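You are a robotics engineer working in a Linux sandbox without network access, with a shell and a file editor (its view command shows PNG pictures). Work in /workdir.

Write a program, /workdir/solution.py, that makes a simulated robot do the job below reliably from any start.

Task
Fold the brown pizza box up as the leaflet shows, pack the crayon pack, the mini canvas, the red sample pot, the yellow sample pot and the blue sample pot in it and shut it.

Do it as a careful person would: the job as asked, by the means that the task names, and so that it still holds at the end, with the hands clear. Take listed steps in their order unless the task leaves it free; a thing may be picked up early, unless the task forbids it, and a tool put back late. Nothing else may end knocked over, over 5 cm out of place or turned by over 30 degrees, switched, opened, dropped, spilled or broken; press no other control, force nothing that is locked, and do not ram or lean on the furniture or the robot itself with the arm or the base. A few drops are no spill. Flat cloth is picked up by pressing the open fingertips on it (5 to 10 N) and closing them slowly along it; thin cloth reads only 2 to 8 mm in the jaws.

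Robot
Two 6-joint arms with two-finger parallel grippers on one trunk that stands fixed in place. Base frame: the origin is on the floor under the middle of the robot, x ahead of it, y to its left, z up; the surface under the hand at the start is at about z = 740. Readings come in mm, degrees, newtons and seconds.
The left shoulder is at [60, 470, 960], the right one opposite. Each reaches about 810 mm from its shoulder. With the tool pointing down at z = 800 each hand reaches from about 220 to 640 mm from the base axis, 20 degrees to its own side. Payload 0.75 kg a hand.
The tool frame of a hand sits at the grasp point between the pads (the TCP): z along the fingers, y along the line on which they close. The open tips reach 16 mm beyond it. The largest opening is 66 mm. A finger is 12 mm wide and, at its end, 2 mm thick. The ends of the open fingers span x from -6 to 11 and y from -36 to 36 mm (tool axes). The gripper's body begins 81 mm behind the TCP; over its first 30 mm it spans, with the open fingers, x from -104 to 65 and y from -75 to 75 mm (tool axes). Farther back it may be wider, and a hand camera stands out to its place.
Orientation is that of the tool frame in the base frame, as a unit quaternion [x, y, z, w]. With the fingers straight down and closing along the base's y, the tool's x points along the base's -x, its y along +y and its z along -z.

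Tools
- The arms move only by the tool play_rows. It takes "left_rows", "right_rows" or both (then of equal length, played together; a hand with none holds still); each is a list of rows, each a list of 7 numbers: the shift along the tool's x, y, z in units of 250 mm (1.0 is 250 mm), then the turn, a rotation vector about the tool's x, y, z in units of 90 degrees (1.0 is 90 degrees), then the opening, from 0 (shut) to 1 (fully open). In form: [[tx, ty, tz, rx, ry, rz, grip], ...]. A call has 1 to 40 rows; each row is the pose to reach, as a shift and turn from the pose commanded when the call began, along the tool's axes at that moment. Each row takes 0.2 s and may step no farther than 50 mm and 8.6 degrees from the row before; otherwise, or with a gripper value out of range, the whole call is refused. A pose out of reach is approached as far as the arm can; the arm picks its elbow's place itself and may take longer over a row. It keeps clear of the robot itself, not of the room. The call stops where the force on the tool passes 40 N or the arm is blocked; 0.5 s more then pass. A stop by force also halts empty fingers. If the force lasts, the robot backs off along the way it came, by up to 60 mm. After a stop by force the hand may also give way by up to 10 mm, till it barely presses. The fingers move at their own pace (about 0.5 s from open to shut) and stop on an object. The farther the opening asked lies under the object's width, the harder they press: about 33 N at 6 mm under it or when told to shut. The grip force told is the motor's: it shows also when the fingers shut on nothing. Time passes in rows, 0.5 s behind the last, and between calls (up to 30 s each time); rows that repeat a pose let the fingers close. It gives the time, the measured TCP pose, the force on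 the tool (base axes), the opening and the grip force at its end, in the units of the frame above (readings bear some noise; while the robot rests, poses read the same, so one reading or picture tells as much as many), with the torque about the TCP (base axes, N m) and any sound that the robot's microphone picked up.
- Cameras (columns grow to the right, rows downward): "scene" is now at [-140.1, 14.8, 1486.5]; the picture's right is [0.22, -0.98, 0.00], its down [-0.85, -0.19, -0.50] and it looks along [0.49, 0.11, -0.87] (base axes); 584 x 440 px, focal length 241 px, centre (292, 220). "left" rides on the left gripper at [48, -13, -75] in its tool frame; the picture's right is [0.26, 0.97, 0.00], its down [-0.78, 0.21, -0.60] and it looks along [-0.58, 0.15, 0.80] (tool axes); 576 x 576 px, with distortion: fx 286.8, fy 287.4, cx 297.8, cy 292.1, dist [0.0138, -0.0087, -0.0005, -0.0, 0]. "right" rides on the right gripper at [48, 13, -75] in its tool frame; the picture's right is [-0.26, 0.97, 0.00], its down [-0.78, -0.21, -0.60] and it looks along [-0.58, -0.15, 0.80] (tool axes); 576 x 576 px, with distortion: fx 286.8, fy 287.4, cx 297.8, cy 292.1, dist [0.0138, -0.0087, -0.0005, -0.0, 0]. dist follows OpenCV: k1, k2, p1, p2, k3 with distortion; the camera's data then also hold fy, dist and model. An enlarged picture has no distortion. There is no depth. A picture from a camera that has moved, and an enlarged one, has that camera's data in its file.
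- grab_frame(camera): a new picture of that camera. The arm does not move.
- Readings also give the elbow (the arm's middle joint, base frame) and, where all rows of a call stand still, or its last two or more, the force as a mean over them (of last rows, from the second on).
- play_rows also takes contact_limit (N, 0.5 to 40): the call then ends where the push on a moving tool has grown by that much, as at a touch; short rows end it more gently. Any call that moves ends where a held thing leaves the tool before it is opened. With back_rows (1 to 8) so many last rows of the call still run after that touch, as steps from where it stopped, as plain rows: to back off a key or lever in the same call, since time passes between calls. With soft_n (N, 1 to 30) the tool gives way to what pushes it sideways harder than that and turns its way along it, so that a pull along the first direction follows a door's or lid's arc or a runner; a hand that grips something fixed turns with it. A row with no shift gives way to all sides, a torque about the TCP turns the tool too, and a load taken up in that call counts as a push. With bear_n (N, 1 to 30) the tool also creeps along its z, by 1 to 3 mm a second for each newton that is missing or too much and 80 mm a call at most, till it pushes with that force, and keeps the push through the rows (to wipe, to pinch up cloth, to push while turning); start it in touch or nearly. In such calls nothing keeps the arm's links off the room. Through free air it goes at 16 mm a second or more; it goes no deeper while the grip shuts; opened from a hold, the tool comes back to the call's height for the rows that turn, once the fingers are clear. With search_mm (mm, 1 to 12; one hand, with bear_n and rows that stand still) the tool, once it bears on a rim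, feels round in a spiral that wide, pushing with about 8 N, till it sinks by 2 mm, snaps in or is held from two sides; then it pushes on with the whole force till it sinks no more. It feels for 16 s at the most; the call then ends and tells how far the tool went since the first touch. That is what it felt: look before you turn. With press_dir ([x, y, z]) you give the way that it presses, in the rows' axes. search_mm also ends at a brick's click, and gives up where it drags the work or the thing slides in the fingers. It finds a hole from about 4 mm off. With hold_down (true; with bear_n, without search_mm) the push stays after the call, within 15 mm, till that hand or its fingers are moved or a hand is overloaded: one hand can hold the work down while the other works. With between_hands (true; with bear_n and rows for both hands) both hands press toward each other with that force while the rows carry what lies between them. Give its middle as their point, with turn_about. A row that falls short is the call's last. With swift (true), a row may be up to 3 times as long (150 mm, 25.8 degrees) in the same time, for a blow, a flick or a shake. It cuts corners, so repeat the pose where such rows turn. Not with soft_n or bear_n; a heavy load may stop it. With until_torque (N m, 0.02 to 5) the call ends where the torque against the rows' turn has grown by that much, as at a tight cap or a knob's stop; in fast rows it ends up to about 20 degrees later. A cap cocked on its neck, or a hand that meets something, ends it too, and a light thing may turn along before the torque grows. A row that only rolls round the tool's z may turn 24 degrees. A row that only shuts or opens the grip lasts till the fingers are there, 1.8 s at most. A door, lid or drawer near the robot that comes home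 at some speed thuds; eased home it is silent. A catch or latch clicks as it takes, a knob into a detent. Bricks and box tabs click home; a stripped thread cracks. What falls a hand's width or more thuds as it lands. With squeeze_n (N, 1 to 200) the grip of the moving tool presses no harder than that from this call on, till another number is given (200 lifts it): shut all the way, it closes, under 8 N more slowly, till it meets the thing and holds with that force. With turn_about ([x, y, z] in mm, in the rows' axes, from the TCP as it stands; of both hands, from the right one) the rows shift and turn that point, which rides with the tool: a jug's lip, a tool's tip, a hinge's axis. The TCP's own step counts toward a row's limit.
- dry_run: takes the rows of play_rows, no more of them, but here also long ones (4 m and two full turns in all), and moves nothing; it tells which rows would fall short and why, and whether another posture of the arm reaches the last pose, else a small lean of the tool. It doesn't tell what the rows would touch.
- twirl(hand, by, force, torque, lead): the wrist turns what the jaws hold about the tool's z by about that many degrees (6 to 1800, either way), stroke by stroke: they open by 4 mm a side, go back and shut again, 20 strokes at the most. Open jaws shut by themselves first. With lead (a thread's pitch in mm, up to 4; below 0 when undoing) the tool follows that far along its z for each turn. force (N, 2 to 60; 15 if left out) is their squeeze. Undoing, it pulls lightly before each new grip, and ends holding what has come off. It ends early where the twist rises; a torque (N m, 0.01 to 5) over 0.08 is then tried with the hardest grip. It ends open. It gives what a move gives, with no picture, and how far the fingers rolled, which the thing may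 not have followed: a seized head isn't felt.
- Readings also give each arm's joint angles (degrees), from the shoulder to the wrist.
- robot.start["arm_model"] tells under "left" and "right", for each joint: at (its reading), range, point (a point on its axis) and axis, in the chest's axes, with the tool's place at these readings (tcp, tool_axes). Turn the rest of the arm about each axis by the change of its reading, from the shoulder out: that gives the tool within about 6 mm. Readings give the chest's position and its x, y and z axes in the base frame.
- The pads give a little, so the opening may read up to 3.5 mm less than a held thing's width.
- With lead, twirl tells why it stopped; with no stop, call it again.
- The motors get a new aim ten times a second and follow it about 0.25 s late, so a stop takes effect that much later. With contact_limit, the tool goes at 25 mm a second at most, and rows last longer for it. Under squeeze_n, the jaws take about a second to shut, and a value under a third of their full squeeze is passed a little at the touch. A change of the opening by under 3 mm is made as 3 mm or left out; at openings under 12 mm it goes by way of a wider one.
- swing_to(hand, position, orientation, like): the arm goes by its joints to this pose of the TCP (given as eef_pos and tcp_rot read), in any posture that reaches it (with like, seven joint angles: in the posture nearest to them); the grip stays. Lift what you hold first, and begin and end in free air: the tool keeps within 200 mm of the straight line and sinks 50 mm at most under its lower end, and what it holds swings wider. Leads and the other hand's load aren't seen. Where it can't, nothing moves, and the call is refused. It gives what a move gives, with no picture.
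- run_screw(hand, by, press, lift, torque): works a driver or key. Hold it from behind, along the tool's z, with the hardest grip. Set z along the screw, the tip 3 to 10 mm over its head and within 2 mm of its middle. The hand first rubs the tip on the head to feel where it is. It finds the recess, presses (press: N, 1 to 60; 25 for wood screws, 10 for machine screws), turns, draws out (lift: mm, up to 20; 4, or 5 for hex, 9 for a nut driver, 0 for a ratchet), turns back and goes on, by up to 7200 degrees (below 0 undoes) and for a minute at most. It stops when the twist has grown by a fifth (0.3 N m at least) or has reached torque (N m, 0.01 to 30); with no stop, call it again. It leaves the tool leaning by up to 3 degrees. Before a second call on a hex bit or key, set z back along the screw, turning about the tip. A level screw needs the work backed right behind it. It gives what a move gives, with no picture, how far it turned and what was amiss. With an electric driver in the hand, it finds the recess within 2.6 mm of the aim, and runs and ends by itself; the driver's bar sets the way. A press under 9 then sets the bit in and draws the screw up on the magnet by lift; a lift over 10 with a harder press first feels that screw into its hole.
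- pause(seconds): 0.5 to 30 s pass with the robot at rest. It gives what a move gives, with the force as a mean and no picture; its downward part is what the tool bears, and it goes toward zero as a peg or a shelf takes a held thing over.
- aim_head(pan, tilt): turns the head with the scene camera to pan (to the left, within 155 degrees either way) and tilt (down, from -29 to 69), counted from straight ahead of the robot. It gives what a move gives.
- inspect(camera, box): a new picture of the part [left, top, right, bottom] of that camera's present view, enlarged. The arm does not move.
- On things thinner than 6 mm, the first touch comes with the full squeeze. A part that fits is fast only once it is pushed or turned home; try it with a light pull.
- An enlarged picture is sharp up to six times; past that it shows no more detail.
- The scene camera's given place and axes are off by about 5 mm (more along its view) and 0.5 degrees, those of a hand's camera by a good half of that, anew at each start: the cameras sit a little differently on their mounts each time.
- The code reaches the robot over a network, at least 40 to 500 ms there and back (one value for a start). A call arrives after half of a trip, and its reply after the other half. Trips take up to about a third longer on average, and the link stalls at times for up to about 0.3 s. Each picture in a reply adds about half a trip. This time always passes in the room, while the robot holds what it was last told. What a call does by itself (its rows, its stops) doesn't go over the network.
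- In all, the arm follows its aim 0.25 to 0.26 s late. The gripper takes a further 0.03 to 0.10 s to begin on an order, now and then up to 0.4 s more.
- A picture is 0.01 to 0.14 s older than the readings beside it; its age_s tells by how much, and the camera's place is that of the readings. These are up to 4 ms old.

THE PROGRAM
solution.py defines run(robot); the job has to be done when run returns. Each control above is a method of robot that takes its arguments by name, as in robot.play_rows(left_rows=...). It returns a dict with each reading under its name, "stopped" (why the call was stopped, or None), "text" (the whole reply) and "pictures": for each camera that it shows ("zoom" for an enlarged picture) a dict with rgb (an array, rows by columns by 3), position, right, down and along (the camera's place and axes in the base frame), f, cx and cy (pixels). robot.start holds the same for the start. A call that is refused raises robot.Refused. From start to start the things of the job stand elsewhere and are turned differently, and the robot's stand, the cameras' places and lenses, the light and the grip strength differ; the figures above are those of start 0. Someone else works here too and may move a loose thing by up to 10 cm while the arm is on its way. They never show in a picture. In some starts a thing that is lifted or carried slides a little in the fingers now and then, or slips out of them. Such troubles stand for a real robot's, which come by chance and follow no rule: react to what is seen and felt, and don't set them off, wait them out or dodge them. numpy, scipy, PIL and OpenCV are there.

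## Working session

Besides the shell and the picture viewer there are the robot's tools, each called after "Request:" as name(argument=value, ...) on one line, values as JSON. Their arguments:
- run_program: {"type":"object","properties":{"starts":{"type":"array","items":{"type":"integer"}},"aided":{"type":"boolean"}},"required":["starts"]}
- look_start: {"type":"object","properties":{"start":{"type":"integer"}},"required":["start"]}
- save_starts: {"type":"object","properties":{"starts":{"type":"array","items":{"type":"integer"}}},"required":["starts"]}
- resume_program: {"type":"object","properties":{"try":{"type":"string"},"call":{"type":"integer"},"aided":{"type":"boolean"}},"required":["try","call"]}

Start 0 reads:
time_s: 0.0
left_eef_pos: [330.4, 127.7, 1002.7]
left_tcp_rot: [0.001, 1.0, 0.005, -0.004]
left_ft_force: [0.3, -0.6, -0.1]
left_moment: [-0.03, 0.01, -0.03]
left_grip_width: 65.9
left_grasp_force: 0.2
left_joint angles: [51.7, 16.1, 0.0, 79.5, 0.0, 85.2, 51.6]
left_elbow: [147.0, 360.1, 1232.0]
right_eef_pos: [365.2, -202.4, 968.9]
right_tcp_rot: [-0.001, 1.0, -0.004, -0.004]
right_ft_force: [-0.1, 0.4, 0.5]
right_moment: [0.0, 0.0, 0.0]
right_grip_width: 65.9
right_grasp_force: 0.0
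right_joint angles: [41.2, 11.4, 0.0, 92.9, 0.0, 76.4, 41.1]
right_elbow: [147.9, -393.0, 1242.1]
chest position: [-0.1, 0.1, 960.1]
chest axes: [[1.0, 0.0, 0.0], [0.0, 1.0, 0.0], [0.0, 0.0, 1.0]]
head pan, tilt: [12.4, 60.0]
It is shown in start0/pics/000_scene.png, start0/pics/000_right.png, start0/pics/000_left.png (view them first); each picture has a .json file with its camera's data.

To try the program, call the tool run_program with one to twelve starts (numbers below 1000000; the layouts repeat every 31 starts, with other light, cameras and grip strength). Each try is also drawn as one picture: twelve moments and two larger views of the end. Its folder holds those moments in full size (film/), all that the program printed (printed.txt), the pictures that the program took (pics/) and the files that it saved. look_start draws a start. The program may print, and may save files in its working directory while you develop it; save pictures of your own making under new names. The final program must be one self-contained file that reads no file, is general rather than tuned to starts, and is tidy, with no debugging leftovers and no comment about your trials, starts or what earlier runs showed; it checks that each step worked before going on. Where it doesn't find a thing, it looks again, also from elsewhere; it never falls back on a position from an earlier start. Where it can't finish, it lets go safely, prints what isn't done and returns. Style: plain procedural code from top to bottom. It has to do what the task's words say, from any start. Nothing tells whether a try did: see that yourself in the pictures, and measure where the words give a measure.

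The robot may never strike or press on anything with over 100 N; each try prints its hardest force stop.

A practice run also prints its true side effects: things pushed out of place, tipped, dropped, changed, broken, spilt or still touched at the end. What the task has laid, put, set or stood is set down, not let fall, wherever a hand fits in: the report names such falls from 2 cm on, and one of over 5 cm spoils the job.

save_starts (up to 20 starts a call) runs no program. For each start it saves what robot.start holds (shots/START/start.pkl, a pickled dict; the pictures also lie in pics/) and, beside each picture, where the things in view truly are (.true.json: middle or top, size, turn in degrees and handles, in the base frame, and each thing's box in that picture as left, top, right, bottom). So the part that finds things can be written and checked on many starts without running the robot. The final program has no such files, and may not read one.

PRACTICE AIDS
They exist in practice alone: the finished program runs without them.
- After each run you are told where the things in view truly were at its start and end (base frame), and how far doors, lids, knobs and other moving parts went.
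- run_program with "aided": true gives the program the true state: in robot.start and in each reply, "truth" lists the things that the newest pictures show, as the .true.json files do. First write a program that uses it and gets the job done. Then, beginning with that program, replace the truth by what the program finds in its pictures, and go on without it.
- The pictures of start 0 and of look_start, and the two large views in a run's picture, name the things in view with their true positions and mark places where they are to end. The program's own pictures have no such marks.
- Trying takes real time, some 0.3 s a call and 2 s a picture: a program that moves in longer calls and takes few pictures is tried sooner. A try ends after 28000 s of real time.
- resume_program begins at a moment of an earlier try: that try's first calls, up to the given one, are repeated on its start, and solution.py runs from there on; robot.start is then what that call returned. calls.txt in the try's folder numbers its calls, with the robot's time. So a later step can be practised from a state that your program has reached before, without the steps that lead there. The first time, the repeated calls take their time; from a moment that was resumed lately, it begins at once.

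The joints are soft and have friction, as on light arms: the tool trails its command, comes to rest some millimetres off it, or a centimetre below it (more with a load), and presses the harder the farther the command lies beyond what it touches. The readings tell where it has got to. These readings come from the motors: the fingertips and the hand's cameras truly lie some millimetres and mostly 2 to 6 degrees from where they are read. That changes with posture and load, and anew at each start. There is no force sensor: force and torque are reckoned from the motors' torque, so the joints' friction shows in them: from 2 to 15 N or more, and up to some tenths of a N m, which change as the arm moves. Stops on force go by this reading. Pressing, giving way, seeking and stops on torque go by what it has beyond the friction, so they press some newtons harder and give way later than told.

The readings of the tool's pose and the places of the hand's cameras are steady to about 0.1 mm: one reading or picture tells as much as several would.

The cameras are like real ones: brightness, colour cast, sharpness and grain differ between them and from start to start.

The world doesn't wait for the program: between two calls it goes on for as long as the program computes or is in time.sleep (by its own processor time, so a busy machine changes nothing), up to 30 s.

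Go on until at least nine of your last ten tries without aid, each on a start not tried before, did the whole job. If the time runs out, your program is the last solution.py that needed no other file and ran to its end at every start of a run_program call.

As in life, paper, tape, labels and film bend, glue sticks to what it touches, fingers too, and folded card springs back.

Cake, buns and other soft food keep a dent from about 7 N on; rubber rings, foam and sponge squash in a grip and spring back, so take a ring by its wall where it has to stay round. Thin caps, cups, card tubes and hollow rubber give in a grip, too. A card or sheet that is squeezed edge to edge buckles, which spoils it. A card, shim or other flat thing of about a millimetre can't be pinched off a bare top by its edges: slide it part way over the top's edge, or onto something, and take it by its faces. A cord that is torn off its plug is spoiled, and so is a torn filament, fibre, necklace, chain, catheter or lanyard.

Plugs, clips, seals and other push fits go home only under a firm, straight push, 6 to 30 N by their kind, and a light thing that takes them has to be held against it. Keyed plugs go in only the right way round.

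```bash
cd /workdir; ls -laR . | head -50; cat start0/pics/*.json; nproc; free -g; python3 -c "import sys,cv2,numpy,scipy;print(sys.version,cv2.__version__,numpy.__version__,scipy.__version__)"
```

```text
.:
total 16
drwxr-xr-x  4 agent agent 4096 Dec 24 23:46 .
drwxr-xr-x 22 root  root  4096 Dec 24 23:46 ..
drwxr-xr-x  2 agent agent 4096 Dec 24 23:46 pics
drwxr-xr-x  3 agent agent 4096 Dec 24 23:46 start0

./pics:
total 8
drwxr-xr-x 2 agent agent 4096 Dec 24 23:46 .
drwxr-xr-x 4 agent agent 4096 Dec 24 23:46 ..

./start0:
total 12
drwxr-xr-x 3 agent agent 4096 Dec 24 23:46 .
drwxr-xr-x 4 agent agent 4096 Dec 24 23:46 ..
drwxr-xr-x 2 agent agent 4096 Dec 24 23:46 pics

./start0/pics:
total 1188
drwxr-xr-x 2 agent agent   4096 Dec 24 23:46 .
drwxr-xr-x 3 agent agent   4096 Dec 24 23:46 ..
-rw-r--r-- 1 agent agent    272 Jan  1  1970 000_left.json
-rw-r--r-- 1 agent agent 488010 Jan  1  1970 000_left.png
-rw-r--r-- 1 agent agent    275 Jan  1  1970 000_right.json
-rw-r--r-- 1 agent agent 384918 Jan  1  1970 000_right.png
-rw-r--r-- 1 agent agent    195 Jan  1  1970 000_scene.json
-rw-r--r-- 1 agent agent 315823 Jan  1  1970 000_scene.png
{"position": [283.0, 114.7, 1077.8], "right": [-0.2561, 0.9666, 0.0128], "down": [0.7801, 0.1989, 0.5933], "along": [0.5709, 0.1619, -0.8049], "f": 286.8, "cx": 297.8, "cy": 292.1, "fy": 287.4, "dist": [0.0138, -0.0087, -0.0005, -0.0, 0], "model": "radial", "age_s": 0.03}{"position": [318.4, -188.6, 1043.8], "right": [0.2539, 0.9672, -0.0091], "down": [0.7809, -0.1994, 0.5919], "along": [0.5707, -0.1573, -0.806], "f": 286.8, "cx": 297.8, "cy": 292.1, "fy": 287.4, "dist": [0.0138, -0.0087, -0.0005, -0.0, 0], "model": "radial", "age_s": 0.017}{"position": [-140.1, 14.8, 1486.5], "right": [0.2152, -0.9766, 0.0], "down": [-0.8453, -0.1863, -0.5007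], "along": [0.489, 0.1078, -0.8656], "f": 240.9, "cx": 292.0, "cy": 220.0, "age_s": 0.031}2
               total        used        free      shared  buff/cache   available
Mem:               3           0           3           0           0           3
Swap:              0           0           0
3.13.15 (main, Aug  5 2026, 12:25:43) [GCC 15.3.0] 4.12.0 2.3.5 1.16.1
```

View /workdir/start0/pics/000_scene.png

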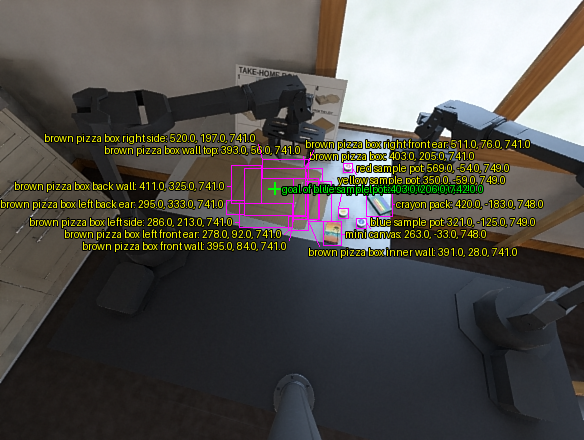

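View /workdir/start0/pics/000_left.png

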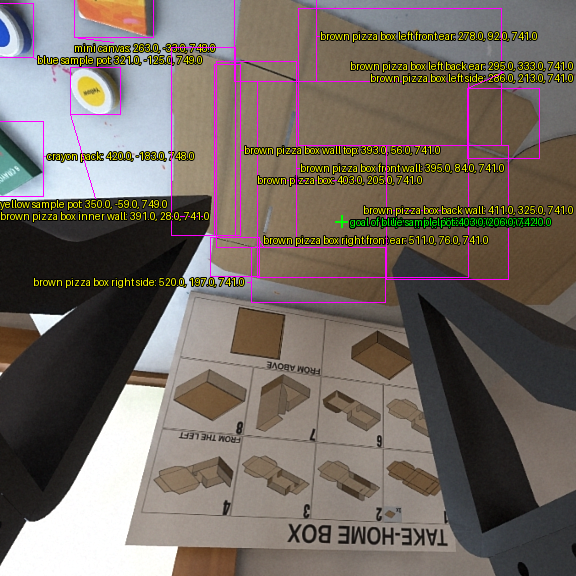

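View /workdir/start0/pics/000_right.png

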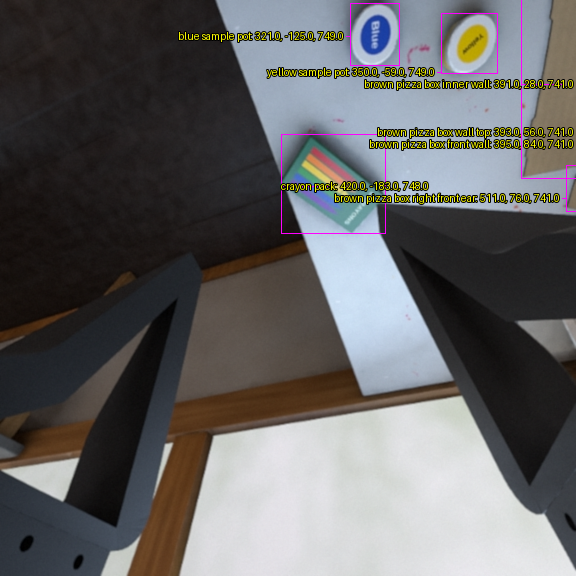

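Request:
save_starts(starts=[0,1,2,3,4,5,6,7,8,9,10,11,12,13,14,15,16,17,18,19])

```text
shots/0: start.pkl, pics/000_scene.true.json, pics/000_right.true.json, pics/000_left.true.json
shots/1: start.pkl, pics/000_scene.true.json, pics/000_right.true.json, pics/000_left.true.json
shots/2: start.pkl, pics/000_scene.true.json, pics/000_right.true.json, pics/000_left.true.json
shots/3: start.pkl, pics/000_scene.true.json, pics/000_right.true.json, pics/000_left.true.json
shots/4: start.pkl, pics/000_scene.true.json, pics/000_right.true.json, pics/000_left.true.json
shots/5: start.pkl, pics/000_scene.true.json, pics/000_right.true.json, pics/000_left.true.json
shots/6: start.pkl, pics/000_scene.true.json, pics/000_right.true.json, pics/000_left.true.json
shots/7: start.pkl, pics/000_scene.true.json, pics/000_right.true.json, pics/000_left.true.json
shots/8: start.pkl, pics/000_scene.true.json, pics/000_right.true.json, pics/000_left.true.json
shots/9: start.pkl, pics/000_scene.true.json, pics/000_right.true.json, pics/000_left.true.json
shots/10: start.pkl, pics/000_scene.true.json, pics/000_right.true.json, pics/000_left.true.json
shots/11: start.pkl, pics/000_scene.true.json, pics/000_right.true.json, pics/000_left.true.json
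shots/12: start.pkl, pics/000_scene.true.json, pics/000_right.true.json, pics/000_left.true.json
shots/13: start.pkl, pics/000_scene.true.json, pics/000_right.true.json, pics/000_left.true.json
shots/14: start.pkl, pics/000_scene.true.json, pics/000_right.true.json, pics/000_left.true.json
shots/15: start.pkl, pics/000_scene.true.json, pics/000_right.true.json, pics/000_left.true.json
shots/16: start.pkl, pics/000_scene.true.json, pics/000_right.true.json, pics/000_left.true.json
shots/17: start.pkl, pics/000_scene.true.json, pics/000_right.true.json, pics/000_left.true.json
shots/18: start.pkl, pics/000_scene.true.json, pics/000_right.true.json, pics/000_left.true.json
shots/19: start.pkl, pics/000_scene.true.json, pics/000_right.true.json, pics/000_left.true.json
```

Request:
look_start(start=1)

```text
time_s: 0.0
left_eef_pos: [353.1, 28.3, 1012.7]
left_tcp_rot: [0.001, 1.0, 0.006, -0.004]
left_ft_force: [0.7, 0.2, 0.5]
left_moment: [0.03, 0.01, -0.01]
left_grip_width: 66.0
left_grasp_force: 0.1
left_joint angles: [56.4, 40.4, 0.0, 37.6, 0.1, 102.9, 56.3]
left_elbow: [192.9, 270.0, 1150.0]
right_eef_pos: [411.0, -387.9, 1073.7]
right_tcp_rot: [-0.001, 1.0, -0.001, -0.005]
right_ft_force: [0.2, 0.5, -0.4]
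right_moment: [0.0, -0.01, 0.02]
right_grip_width: 66.0
right_grasp_force: 0.1
right_joint angles: [13.1, 0.6, 0.0, 86.7, 0.1, 93.3, 12.9]
right_elbow: [121.0, -456.0, 1259.0]
chest position: [-0.0, 0.1, 959.9]
chest axes: [[1.0, 0.0, 0.0], [0.0, 1.0, 0.0], [0.0, 0.0, 1.0]]
head pan, tilt: [-12.6, 42.9]
pictures: runs/002_start1/pics/000_scene.png, runs/002_start1/pics/000_right.png, runs/002_start1/pics/000_left.png
```

```bash
cd /workdir; ls -R shots/0; cat shots/0/pics/000_scene.true.json; python3 -c "
import pickle
d=pickle.load(open('shots/0/start.pkl','rb'))
for k,v in d.items():
    if k=='pictures':
        for c,p in v.items(): print(c,{a:(b.shape if hasattr(b,'shape') and b.ndim>1 else b) for a,b in p.items()})
    else: print(k,repr(v))
"
```

```text
shots/0:
pics
start.pkl

shots/0/pics:
000_left.json
000_left.png
000_left.true.json
000_right.json
000_right.png
000_right.true.json
000_scene.json
000_scene.png
000_scene.true.json
{"time_s": 0.0, "things": [{"name": "brown pizza box", "centre": [403.0, 205.0, 741.0], "size": [182.0, 189.0, 2.0], "yaw": -4.0, "tilt": 0, "foot_top_z": [740.0, 742.0], "box": [244, 168, 305, 215]}, {"name": "crayon pack", "centre": [420.0, -183.0, 748.0], "size": [50.0, 92.0, 17.0], "yaw": -54.0, "tilt": 0, "foot_top_z": [740.0, 757.0], "box": [366, 191, 392, 216]}, {"name": "brown pizza box inside", "top": [403.0, 206.0, 742.0], "size": [156.0, 156.0], "yaw": -4.0}, {"name": "mini canvas", "centre": [263.0, -33.0, 748.0], "size": [51.0, 76.0, 16.0], "yaw": -91.0, "tilt": 0, "foot_top_z": [740.0, 756.0], "box": [323, 221, 341, 245]}, {"name": "red sample pot", "centre": [569.0, -54.0, 749.0], "size": [34.0, 34.0, 19.0], "yaw": 1.0, "tilt": 0, "foot_top_z": [740.0, 759.0], "box": [343, 163, 352, 172]}, {"name": "yellow sample pot",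 "centre": [350.0, -59.0, 749.0], "size": [34.0, 34.0, 19.0], "yaw": -64.0, "tilt": 0, "foot_top_z": [740.0, 759.0], "box": [338, 208, 348, 218]}, {"name": "blue sample pot", "centre": [321.0, -125.0, 749.0], "size": [34.0, 34.0, 19.0], "yaw": -11.0, "tilt": 0, "foot_top_z": [740.0, 759.0], "box": [356, 218, 366, 228]}, {"name": "brown pizza box left front ear", "centre": [278.0, 92.0, 741.0], "handles": [[287.0, 68.0, 741.0]], "moves": "turns", "axis": [-1.0, 0.07, 0.0], "pivot": [280.0, 121.0, 741.0], "now": -0.0, "shut_open": [90.0, 0.0], "box": [288, 216, 308, 230]}, {"name": "brown pizza box front wall", "centre": [395.0, 84.0, 741.0], "moves": "turns", "axis": [-1.0, 0.07, 0.0], "pivot": [397.0, 111.0, 741.0], "now": -0.0, "shut_open": [90.0, 0.0], "box": [293, 178, 318, 219]}, {"name": "brown pizza box wall top", "centre": [393.0, 56.0, 741.0], "moves": "turns", "axis": [-1.0, 0.07, 0.0], "pivot": [393.0, 59.0, 741.0], "now": -0.0, "shut_open": [90.0, 0.0], "box": [307, 181, 319, 219]}, {"name": "brown pizza box left side", "centre": [286.0, 213.0, 741.0], "moves": "turns", "axis": [0.07, 1.0, 0.0], "pivot": [312.0, 211.0, 741.0], "now": 0.0, "shut_open": [90.0, 0.0], "box": [239, 203, 292, 227]}, {"name": "brown pizza box inner wall", "centre": [391.0, 28.0, 741.0], "handles": [[390.0, 11.0, 741.0]], "moves": "turns", "axis": [-1.0, 0.07, 0.0], "pivot": [393.0, 54.0, 741.0], "now": -0.0, "shut_open": [90.0, 0.0], "box": [308, 181, 331, 221]}, {"name": "brown pizza box right front ear", "centre": [511.0, 76.0, 741.0], "handles": [[505.0, 53.0, 741.0]], "moves": "turns", "axis": [-1.0, 0.07, 0.0], "pivot": [514.0, 105.0, 741.0], "now": -0.0, "shut_open": [90.0, 0.0], "box": [305, 168, 322, 181]}, {"name": "brown pizza box right side", "centre": [520.0, 197.0, 741.0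], "moves": "turns", "axis": [-0.07, -1.0, 0.0], "pivot": [494.0, 199.0, 741.0], "now": 0.0, "shut_open": [90.0, 0.0], "box": [262, 159, 308, 178]}, {"name": "brown pizza box left back ear", "centre": [295.0, 333.0, 741.0], "handles": [[307.0, 353.0, 741.0]], "moves": "turns", "axis": [1.0, -0.07, 0.0], "pivot": [292.0, 305.0, 741.0], "now": 0.0, "shut_open": [90.0, 0.0], "box": [226, 200, 244, 214]}, {"name": "brown pizza box back wall", "centre": [411.0, 325.0, 741.0], "moves": "turns", "axis": [1.0, -0.07, 0.0], "pivot": [410.0, 299.0, 741.0], "now": -0.0, "shut_open": [90.0, 0.0], "box": [231, 165, 261, 203]}]}stopped None
text 'time_s: 0.0\nleft_eef_pos: [330.4, 127.7, 1002.7]\nleft_tcp_rot: [0.001, 1.0, 0.005, -0.004]\nleft_ft_force: [0.3, -0.6, -0.1]\nleft_moment: [-0.03, 0.01, -0.03]\nleft_grip_width: 65.9\nleft_grasp_force: 0.2\nleft_joint angles: [51.7, 16.1, 0.0, 79.5, 0.0, 85.2, 51.6]\nleft_elbow: [147.0, 360.1, 1232.0]\nright_eef_pos: [365.2, -202.4, 968.9]\nright_tcp_rot: [-0.001, 1.0, -0.004, -0.004]\nright_ft_force: [-0.1, 0.4, 0.5]\nright_moment: [0.0, 0.0, 0.0]\nright_grip_width: 65.9\nright_grasp_force: 0.0\nright_joint angles: [41.2, 11.4, 0.0, 92.9, 0.0, 76.4, 41.1]\nright_elbow: [147.9, -393.0, 1242.1]\nchest position: [-0.1, 0.1, 960.1]\nchest axes: [[1.0, 0.0, 0.0], [0.0, 1.0, 0.0], [0.0, 0.0, 1.0]]\nhead pan, tilt: [12.4, 60.0]'
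time_s 0.0
left_eef_pos [330.4, 127.7, 1002.7]
left_tcp_rot [0.001, 1.0, 0.005, -0.004]
left_ft_force [0.3, -0.6, -0.1]
left_moment [-0.03, 0.01, -0.03]
left_grip_width 65.9
left_grasp_force 0.2
left_joint angles [51.7, 16.1, 0.0, 79.5, 0.0, 85.2, 51.6]
left_elbow [147.0, 360.1, 1232.0]
right_eef_pos [365.2, -202.4, 968.9]
right_tcp_rot [-0.001, 1.0, -0.004, -0.004]
right_ft_force [-0.1, 0.4, 0.5]
right_moment [0.0, 0.0, 0.0]
right_grip_width 65.9
right_grasp_force 0.0
right_joint angles [41.2, 11.4, 0.0, 92.9, 0.0, 76.4, 41.1]
right_elbow [147.9, -393.0, 1242.1]
chest position [-0.1, 0.1, 960.1]
chest axes [[1.0, 0.0, 0.0], [0.0, 1.0, 0.0], [0.0, 0.0, 1.0]]
head pan, tilt [12.4, 60.0]
scene {'position': array([-140.1,   14.8, 1486.5]), 'right': array([ 0.2152, -0.9766,  0.    ]), 'down': array([-0.8453, -0.1863, -0.5007]), 'along': array([ 0.489 ,  0.1078, -0.8656]), 'f': 240.9, 'cx': 292.0, 'cy': 220.0, 'age_s': 0.031, 'rgb': (440, 584, 3)}
right {'position': array([ 318.4, -188.6, 1043.8]), 'right': array([ 0.2539,  0.9672, -0.0091]), 'down': array([ 0.7809, -0.1994,  0.5919]), 'along': array([ 0.5707, -0.1573, -0.806 ]), 'f': 286.8, 'cx': 297.8, 'cy': 292.1, 'fy': 287.4, 'dist': array([ 0.0138, -0.0087, -0.0005, -0.    ,  0.    ]), 'model': 'radial', 'age_s': 0.017, 'rgb': (576, 576, 3)}
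left {'position': array([ 283. ,  114.7, 1077.8]), 'right': array([-0.2561,  0.9666,  0.0128]), 'down': array([0.7801, 0.1989, 0.5933]), 'along': array([ 0.5709,  0.1619, -0.8049]), 'f': 286.8, 'cx': 297.8, 'cy': 292.1, 'fy': 287.4, 'dist': array([ 0.0138, -0.0087, -0.0005, -0.    ,  0.    ]), 'model': 'radial', 'age_s': 0.03, 'rgb': (576, 576, 3)}
arm_model {'left': {'at': [51.69, 16.13, 0.0, 79.46, 0.0, 85.24, 51.58], 'range': [[-175.0, 175.0], [-104.0, 70.0], [0.0, 0.0], [2.0, 178.0], [-175.0, 175.0], [-105.0, 126.0], [-175.0, 175.0]], 'point': [[60.0, 470.0, -48.0], [60.0, 470.0, 0.0], [60.0, 470.0, 0.0], [147.1, 359.7, 271.7], [270.5, 203.5, 252.2], [332.2, 125.5, 242.5], [331.3, 126.6, 137.7]], 'axis': [[0.0, 0.0, -1.0], [0.7846, 0.62, 0.0], [0.0, 0.0, 0.0], [0.7846, 0.62, 0.0], [-0.617, 0.7809, 0.0973], [0.7846, 0.62, 0.0], [0.0089, -0.0113, 0.9999]], 'slides': [False, False, False, False, False, False, False], 'tcp': [330.5, 127.7, 42.7], 'tool_axes': [[-1.0, 0.0011, 0.0081], [0.0012, 0.9999, 0.0113], [-0.0081, 0.0113, -0.9999]]}, 'right': {'at': [41.22, 11.38, 0.0, 92.87, 0.05, 76.43, 41.08], 'range': [[-175.0, 175.0], [-104.0, 70.0], [0.0, 0.0], [2.0, 178.0], [-175.0, 175.0], [-105.0, 126.0], [-175.0, 175.0]], 'point': [[60.0, -470.0, -48.1], [60.0, -470.0, 0.0], [60.0, -470.0, 0.0], [148.4, -392.5, 282.4], [294.3, -264.8, 233.1], [367.2, -200.9, 208.5], [366.2, -201.7, 103.8]], 'axis': [[0.0, 0.0, 1.0], [-0.6589, 0.7522, 0.0], [0.0, 0.0, 0.0], [-0.6589, 0.7522, 0.0], [0.7291, 0.6386, -0.2461], [-0.6587, 0.7524, 0.0008], [-0.0094, -0.0072, -0.9999]], 'slides': [False, False, False, False, False, False, False], 'tcp': [365.4, -202.4, 8.8], 'tool_axes': [[-1.0, -0.0014, 0.0086], [-0.0014, 1.0, -0.0072], [-0.0086, -0.0072, -0.9999]]}}
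```

View /workdir/runs/002_start1/pics/000_scene.png

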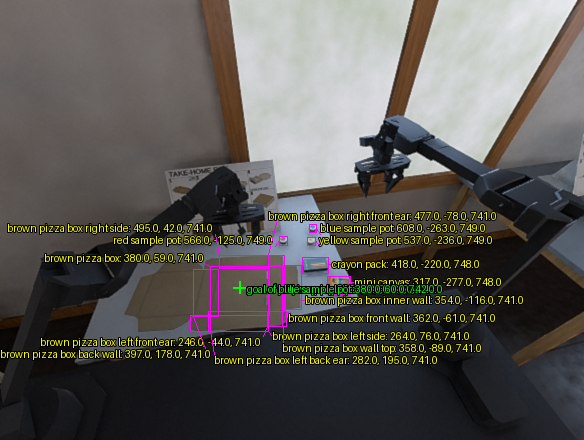

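Request:
save_starts(starts=[20,21,22,23,24,25,26,27,28,29,30])

```text
shots/20: start.pkl, pics/000_scene.true.json, pics/000_right.true.json, pics/000_left.true.json
shots/21: start.pkl, pics/000_scene.true.json, pics/000_right.true.json, pics/000_left.true.json
shots/22: start.pkl, pics/000_scene.true.json, pics/000_right.true.json, pics/000_left.true.json
shots/23: start.pkl, pics/000_scene.true.json, pics/000_right.true.json, pics/000_left.true.json
shots/24: start.pkl, pics/000_scene.true.json, pics/000_right.true.json, pics/000_left.true.json
shots/25: start.pkl, pics/000_scene.true.json, pics/000_right.true.json, pics/000_left.true.json
shots/26: start.pkl, pics/000_scene.true.json, pics/000_right.true.json, pics/000_left.true.json
shots/27: start.pkl, pics/000_scene.true.json, pics/000_right.true.json, pics/000_left.true.json
shots/28: start.pkl, pics/000_scene.true.json, pics/000_right.true.json, pics/000_left.true.json
shots/29: start.pkl, pics/000_scene.true.json, pics/000_right.true.json, pics/000_left.true.json
shots/30: start.pkl, pics/000_scene.true.json, pics/000_right.true.json, pics/000_left.true.json
```

```bash
cd /workdir; cat > stats.py <<'E'
import json,glob,pickle,numpy as np
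from PIL import Image
ims=[]
for s in range(31):
    T={}
    for c in ['scene','left','right']:
        try:
            for t in json.load(open(f'shots/{s}/pics/000_{c}.true.json'))['things']: T[t['name']]=t
        except Exception as e: print(e)
    d=pickle.load(open(f'shots/{s}/start.pkl','rb'))
    b=T.get('brown pizza box')
    print(s,b and (b['centre'],b['size'],b['yaw']),[(n.split()[0],T[n]['centre'][:2],T[n]['yaw'],T[n]['size']) if n.split()[0] in('crayon','mini') else (n.split()[0],T[n]['centre'][:2]) for n in T if 'pizza' not in n],d['head pan, tilt'],d['pictures']['scene']['position'],d['pictures']['scene']['f'])
    ims.append(d['pictures']['scene']['rgb'])
for k in range(0,31,12):
    sub=ims[k:k+12]
    while len(sub)<12: sub.append(sub[0]*0)
    Image.fromarray(np.vstack([np.hstack(sub[i*3:i*3+3]) for i in range(4)])).save(f'pics/m{k}.png')
E
python3 stats.py
```

```text
0 ([403.0, 205.0, 741.0], [182.0, 189.0, 2.0], -4.0) [('crayon', [420.0, -183.0], -54.0, [50.0, 92.0, 17.0]), ('mini', [263.0, -33.0], -91.0, [51.0, 76.0, 16.0]), ('red', [569.0, -54.0]), ('yellow', [350.0, -59.0]), ('blue', [321.0, -125.0])] [12.4, 60.0] [-140.1   14.8 1486.5] 240.9
1 ([380.0, 59.0, 741.0], [182.0, 189.0, 2.0], -8.0) [('crayon', [418.0, -220.0], -6.0, [50.0, 92.0, 17.0]), ('mini', [317.0, -277.0], -21.0, [51.0, 76.0, 16.0]), ('red', [566.0, -125.0]), ('yellow', [537.0, -236.0]), ('blue', [608.0, -263.0])] [-12.6, 42.9] [-123.5  -18.6 1509.6] 248.5
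2 ([379.0, 78.0, 741.0], [182.0, 189.0, 2.0], -13.0) [('crayon', [407.0, -164.0], -117.0, [50.0, 92.0, 17.0]), ('mini', [263.0, -169.0], 108.0, [51.0, 76.0, 16.0]), ('red', [589.0, -58.0]), ('yellow', [535.0, -143.0]), ('blue', [664.0, -118.0])] [-7.3, 45.7] [-124.4  -10.6 1505.6] 242.2
3 ([381.0, 171.0, 741.0], [182.0, 189.0, 2.0], 9.0) [('crayon', [404.0, -132.0], -93.0, [50.0, 92.0, 17.0]), ('mini', [262.0, -110.0], 91.0, [51.0, 76.0, 16.0]), ('red', [404.0, -192.0]), ('yellow', [517.0, -152.0]), ('blue', [529.0, -8.0])] [-12.5, 47.2] [-127.   -17.6 1503.3] 240.6
4 ([376.0, 114.0, 741.0], [182.0, 189.0, 2.0], -10.0) [('crayon', [544.0, -188.0], -71.0, [50.0, 92.0, 17.0]), ('mini', [254.0, -206.0], 119.0, [51.0, 76.0, 16.0]), ('red', [398.0, -209.0]), ('yellow', [680.0, -183.0]), ('blue', [554.0, -91.0])] [13.2, 60.5] [-141.    15.5 1485.9] 275.7
5 ([304.0, 65.0, 741.0], [182.0, 189.0, 2.0], 5.0) [('crayon', [632.0, -126.0], -135.0, [50.0, 92.0, 17.0]), ('mini', [334.0, -164.0], 35.0, [51.0, 76.0, 16.0]), ('red', [471.0, -211.0]), ('yellow', [509.0, -146.0]), ('blue', [569.0, -238.0]), ('box', [620.0, 171.0])] [-19.6, 62.2] [-145.   -22.1 1484. ] 250.9
6 ([326.0, 185.0, 741.0], [182.0, 189.0, 2.0], 16.0) [('crayon', [372.0, -111.0], -163.0, [50.0, 92.0, 17.0]), ('mini', [264.0, -134.0], -96.0, [51.0, 76.0, 16.0]), ('red', [470.0, -132.0]), ('yellow', [479.0, -55.0]), ('blue', [604.0, -63.0])] [10.7, 57.0] [-136.4   13.3 1490.1] 242.0
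7 ([375.0, 156.0, 741.0], [182.0, 189.0, 2.0], -6.0) [('crayon', [362.0, -166.0], -77.0, [50.0, 92.0, 17.0]), ('mini', [265.0, -83.0], -94.0, [51.0, 76.0, 16.0]), ('red', [491.0, -172.0]), ('yellow', [544.0, -90.0]), ('blue', [632.0, -77.0])] [9.1, 52.7] [-131.5   12.1 1495.6] 298.6
8 ([457.0, 23.0, 741.0], [182.0, 189.0, 2.0], 2.0) [('crayon', [439.0, -214.0], -81.0, [50.0, 92.0, 17.0]), ('mini', [305.0, -258.0], -26.0, [51.0, 76.0, 16.0]), ('red', [602.0, -188.0]), ('yellow', [395.0, -309.0]), ('blue', [328.0, -157.0])] [-16.5, 54.5] [-135.5  -21.2 1493.4] 251.1
9 ([481.0, 172.0, 741.0], [182.0, 189.0, 2.0], 4.0) [('crayon', [304.0, -52.0], 90.0, [50.0, 92.0, 17.0]), ('mini', [454.0, -162.0], 81.0, [51.0, 76.0, 16.0]), ('red', [601.0, -128.0]), ('yellow', [326.0, -130.0]), ('blue', [541.0, -113.0])] [8.4, 60.8] [-140.3    9.9 1485.6] 260.1
10 ([375.0, 28.0, 741.0], [182.0, 189.0, 2.0], 10.0) [('crayon', [380.0, -281.0], 127.0, [50.0, 92.0, 17.0]), ('mini', [257.0, -254.0], 27.0, [51.0, 76.0, 16.0]), ('red', [595.0, -252.0]), ('yellow', [503.0, -207.0]), ('blue', [487.0, -301.0])] [-10.8, 52.8] [-131.8  -14.3 1495.6] 253.6
11 ([300.0, 1.0, 741.0], [182.0, 189.0, 2.0], -10.0) [('crayon', [667.0, -168.0], 68.0, [50.0, 92.0, 17.0]), ('mini', [333.0, -280.0], -79.0, [51.0, 76.0, 16.0]), ('red', [315.0, -168.0]), ('yellow', [517.0, -102.0]), ('blue', [465.0, -207.0])] [8.4, 57.4] [-136.3   10.5 1489.7] 263.2
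12 ([358.0, 145.0, 741.0], [182.0, 189.0, 2.0], -6.0) [('crayon', [374.0, -122.0], -33.0, [50.0, 92.0, 17.0]), ('mini', [273.0, -142.0], -172.0, [51.0, 76.0, 16.0]), ('red', [516.0, -117.0]), ('yellow', [545.0, -58.0]), ('blue', [635.0, -87.0])] [-16.3, 49.5] [-130.4  -22.4 1500.1] 234.7
13 ([319.0, 113.0, 741.0], [182.0, 189.0, 2.0], -11.0) [('crayon', [452.0, -137.0], -114.0, [50.0, 92.0, 17.0]), ('mini', [228.0, -153.0], -170.0, [51.0, 76.0, 16.0]), ('red', [359.0, -177.0]), ('yellow', [553.0, -248.0]), ('blue', [545.0, -173.0])] [11.9, 49.4] [-128.9   16.4 1500.3] 238.6
14 ([400.0, 37.0, 741.0], [182.0, 189.0, 2.0], 28.0) [('crayon', [456.0, -271.0], -80.0, [50.0, 92.0, 17.0]), ('mini', [311.0, -304.0], -123.0, [51.0, 76.0, 16.0]), ('red', [675.0, -299.0]), ('yellow', [592.0, -170.0]), ('blue', [393.0, -346.0])] [-3.9, 49.3] [-127.2   -5.4 1500.4] 257.3
15 ([365.0, 155.0, 741.0], [182.0, 189.0, 2.0], 22.0) [('crayon', [576.0, -143.0], 129.0, [50.0, 92.0, 17.0]), ('mini', [443.0, -193.0], 126.0, [51.0, 76.0, 16.0]), ('red', [389.0, -282.0]), ('yellow', [623.0, -243.0]), ('blue', [326.0, -141.0])] [-10.2, 47.4] [-126.6  -14.4 1503.1] 218.2
16 ([284.0, 23.0, 741.0], [182.0, 189.0, 2.0], -3.0) [('crayon', [385.0, -260.0], 129.0, [50.0, 92.0, 17.0]), ('mini', [271.0, -312.0], 114.0, [51.0, 76.0, 16.0]), ('red', [657.0, -239.0]), ('yellow', [476.0, -219.0]), ('blue', [556.0, -282.0])] [-18.0, 57.2] [-138.9  -22.2 1489.9] 235.6
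17 ([401.0, 60.0, 741.0], [182.0, 189.0, 2.0], 17.0) [('crayon', [524.0, -239.0], 91.0, [50.0, 92.0, 17.0]), ('mini', [290.0, -157.0], -53.0, [51.0, 76.0, 16.0]), ('red', [421.0, -241.0]), ('yellow', [324.0, -281.0]), ('blue', [623.0, -156.0])] [0.3, 45.9] [-1.2400e+02  5.0000e-01  1.5052e+03] 286.7
18 ([380.0, 133.0, 741.0], [182.0, 189.0, 2.0], 14.0) [('crayon', [483.0, -195.0], 176.0, [50.0, 92.0, 17.0]), ('mini', [302.0, -130.0], -23.0, [51.0, 76.0, 16.0]), ('red', [480.0, -105.0]), ('yellow', [666.0, -214.0]), ('blue', [578.0, -215.0])] [2.3, 48.5] [-126.3    3.2 1501.6] 241.3
19 ([321.0, 91.0, 741.0], [182.0, 189.0, 2.0], -13.0) [('crayon', [429.0, -205.0], 36.0, [50.0, 92.0, 17.0]), ('mini', [284.0, -198.0], -8.0, [51.0, 76.0, 16.0]), ('red', [507.0, -67.0]), ('yellow', [570.0, -182.0]), ('blue', [658.0, -230.0])] [7.7, 53.1] [-131.5   10.2 1495.2] 291.9
20 ([379.0, 99.0, 741.0], [182.0, 189.0, 2.0], 3.0) [('crayon', [495.0, -158.0], -48.0, [50.0, 92.0, 17.0]), ('mini', [267.0, -225.0], 13.0, [51.0, 76.0, 16.0]), ('red', [440.0, -249.0]), ('yellow', [625.0, -149.0]), ('blue', [363.0, -271.0])] [-16.6, 55.8] [-136.8  -21.  1491.7] 287.2
21 ([325.0, 166.0, 741.0], [182.0, 189.0, 2.0], 11.0) [('crayon', [363.0, -188.0], -96.0, [50.0, 92.0, 17.0]), ('mini', [321.0, -265.0], 81.0, [51.0, 76.0, 16.0]), ('red', [607.0, -229.0]), ('yellow', [429.0, -93.0]), ('blue', [542.0, -282.0])] [14.0, 55.6] [-135.8   17.8 1491.9] 270.5
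22 ([452.0, 217.0, 741.0], [182.0, 189.0, 2.0], 6.0) [('crayon', [419.0, -119.0], -104.0, [50.0, 92.0, 17.0]), ('mini', [299.0, -10.0], 132.0, [51.0, 76.0, 16.0]), ('red', [677.0, -129.0]), ('yellow', [452.0, -37.0]), ('blue', [580.0, -63.0])] [15.0, 52.2] [-132.5   20.  1496.4] 264.5
23 ([364.0, 104.0, 741.0], [182.0, 189.0, 2.0], 12.0) [('crayon', [409.0, -161.0], -143.0, [50.0, 92.0, 17.0]), ('mini', [256.0, -200.0], -39.0, [51.0, 76.0, 16.0]), ('red', [263.0, -102.0]), ('yellow', [370.0, -251.0]), ('blue', [559.0, -223.0])] [10.2, 66.2] [-147.3   10.8 1479.5] 228.7
24 ([284.0, 141.0, 741.0], [182.0, 189.0, 2.0], 2.0) [('crayon', [439.0, -125.0], -84.0, [50.0, 92.0, 17.0]), ('mini', [318.0, -190.0], -83.0, [51.0, 76.0, 16.0]), ('red', [614.0, -146.0]), ('yellow', [547.0, -120.0]), ('blue', [464.0, -227.0]), ('box', [617.0, 172.0])] [20.5, 46.7] [-129.9   28.9 1504. ] 218.6
25 ([461.0, 178.0, 741.0], [182.0, 189.0, 2.0], -11.0) [('crayon', [504.0, -158.0], 171.0, [50.0, 92.0, 17.0]), ('mini', [364.0, -174.0], -1.0, [51.0, 76.0, 16.0]), ('red', [661.0, -232.0]), ('yellow', [567.0, -44.0]), ('blue', [629.0, -145.0])] [16.2, 45.9] [-127.2   23.2 1505.2] 263.8
26 ([348.0, 162.0, 741.0], [182.0, 189.0, 2.0], 38.0) [('crayon', [413.0, -126.0], 84.0, [50.0, 92.0, 17.0]), ('mini', [274.0, -97.0], -5.0, [51.0, 76.0, 16.0]), ('red', [530.0, -178.0]), ('yellow', [598.0, -131.0]), ('blue', [302.0, -182.0]), ('box', [655.0, 147.0])] [-7.6, 62.6] [-142.4   -8.7 1483.4] 270.8
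27 ([459.0, 16.0, 741.0], [182.0, 189.0, 2.0], -6.0) [('crayon', [445.0, -230.0], -94.0, [50.0, 92.0, 17.0]), ('mini', [327.0, -268.0], 136.0, [51.0, 76.0, 16.0]), ('red', [621.0, -233.0]), ('yellow', [544.0, -238.0]), ('blue', [303.0, -187.0])] [-12.9, 56.9] [-136.8  -16.1 1490.3] 247.1
28 ([434.0, 345.0, 741.0], [182.0, 189.0, 2.0], 17.0) [('crayon', [485.0, 62.0], -17.0, [50.0, 92.0, 17.0]), ('mini', [357.0, 37.0], -98.0, [51.0, 76.0, 16.0]), ('red', [308.0, 128.0]), ('yellow', [637.0, 148.0]), ('blue', [445.0, -34.0])] [8.9, 44.9] [-124.1   13.  1506.7] 248.4
29 ([360.0, 97.0, 741.0], [182.0, 189.0, 2.0], 10.0) [('crayon', [325.0, -194.0], -25.0, [50.0, 92.0, 17.0]), ('mini', [221.0, -218.0], 12.0, [51.0, 76.0, 16.0]), ('red', [438.0, -147.0]), ('yellow', [532.0, -188.0]), ('blue', [503.0, -130.0])] [-14.6, 56.7] [-137.   -18.2 1490.6] 283.0
30 ([384.0, 145.0, 741.0], [182.0, 189.0, 2.0], 29.0) [('crayon', [385.0, -145.0], 25.0, [50.0, 92.0, 17.0]), ('mini', [258.0, -161.0], -46.0, [51.0, 76.0, 16.0]), ('red', [496.0, -133.0]), ('yellow', [571.0, -135.0]), ('blue', [687.0, -158.0])] [-6.8, 54.8] [-133.2   -8.8 1493. ] 259.5
```

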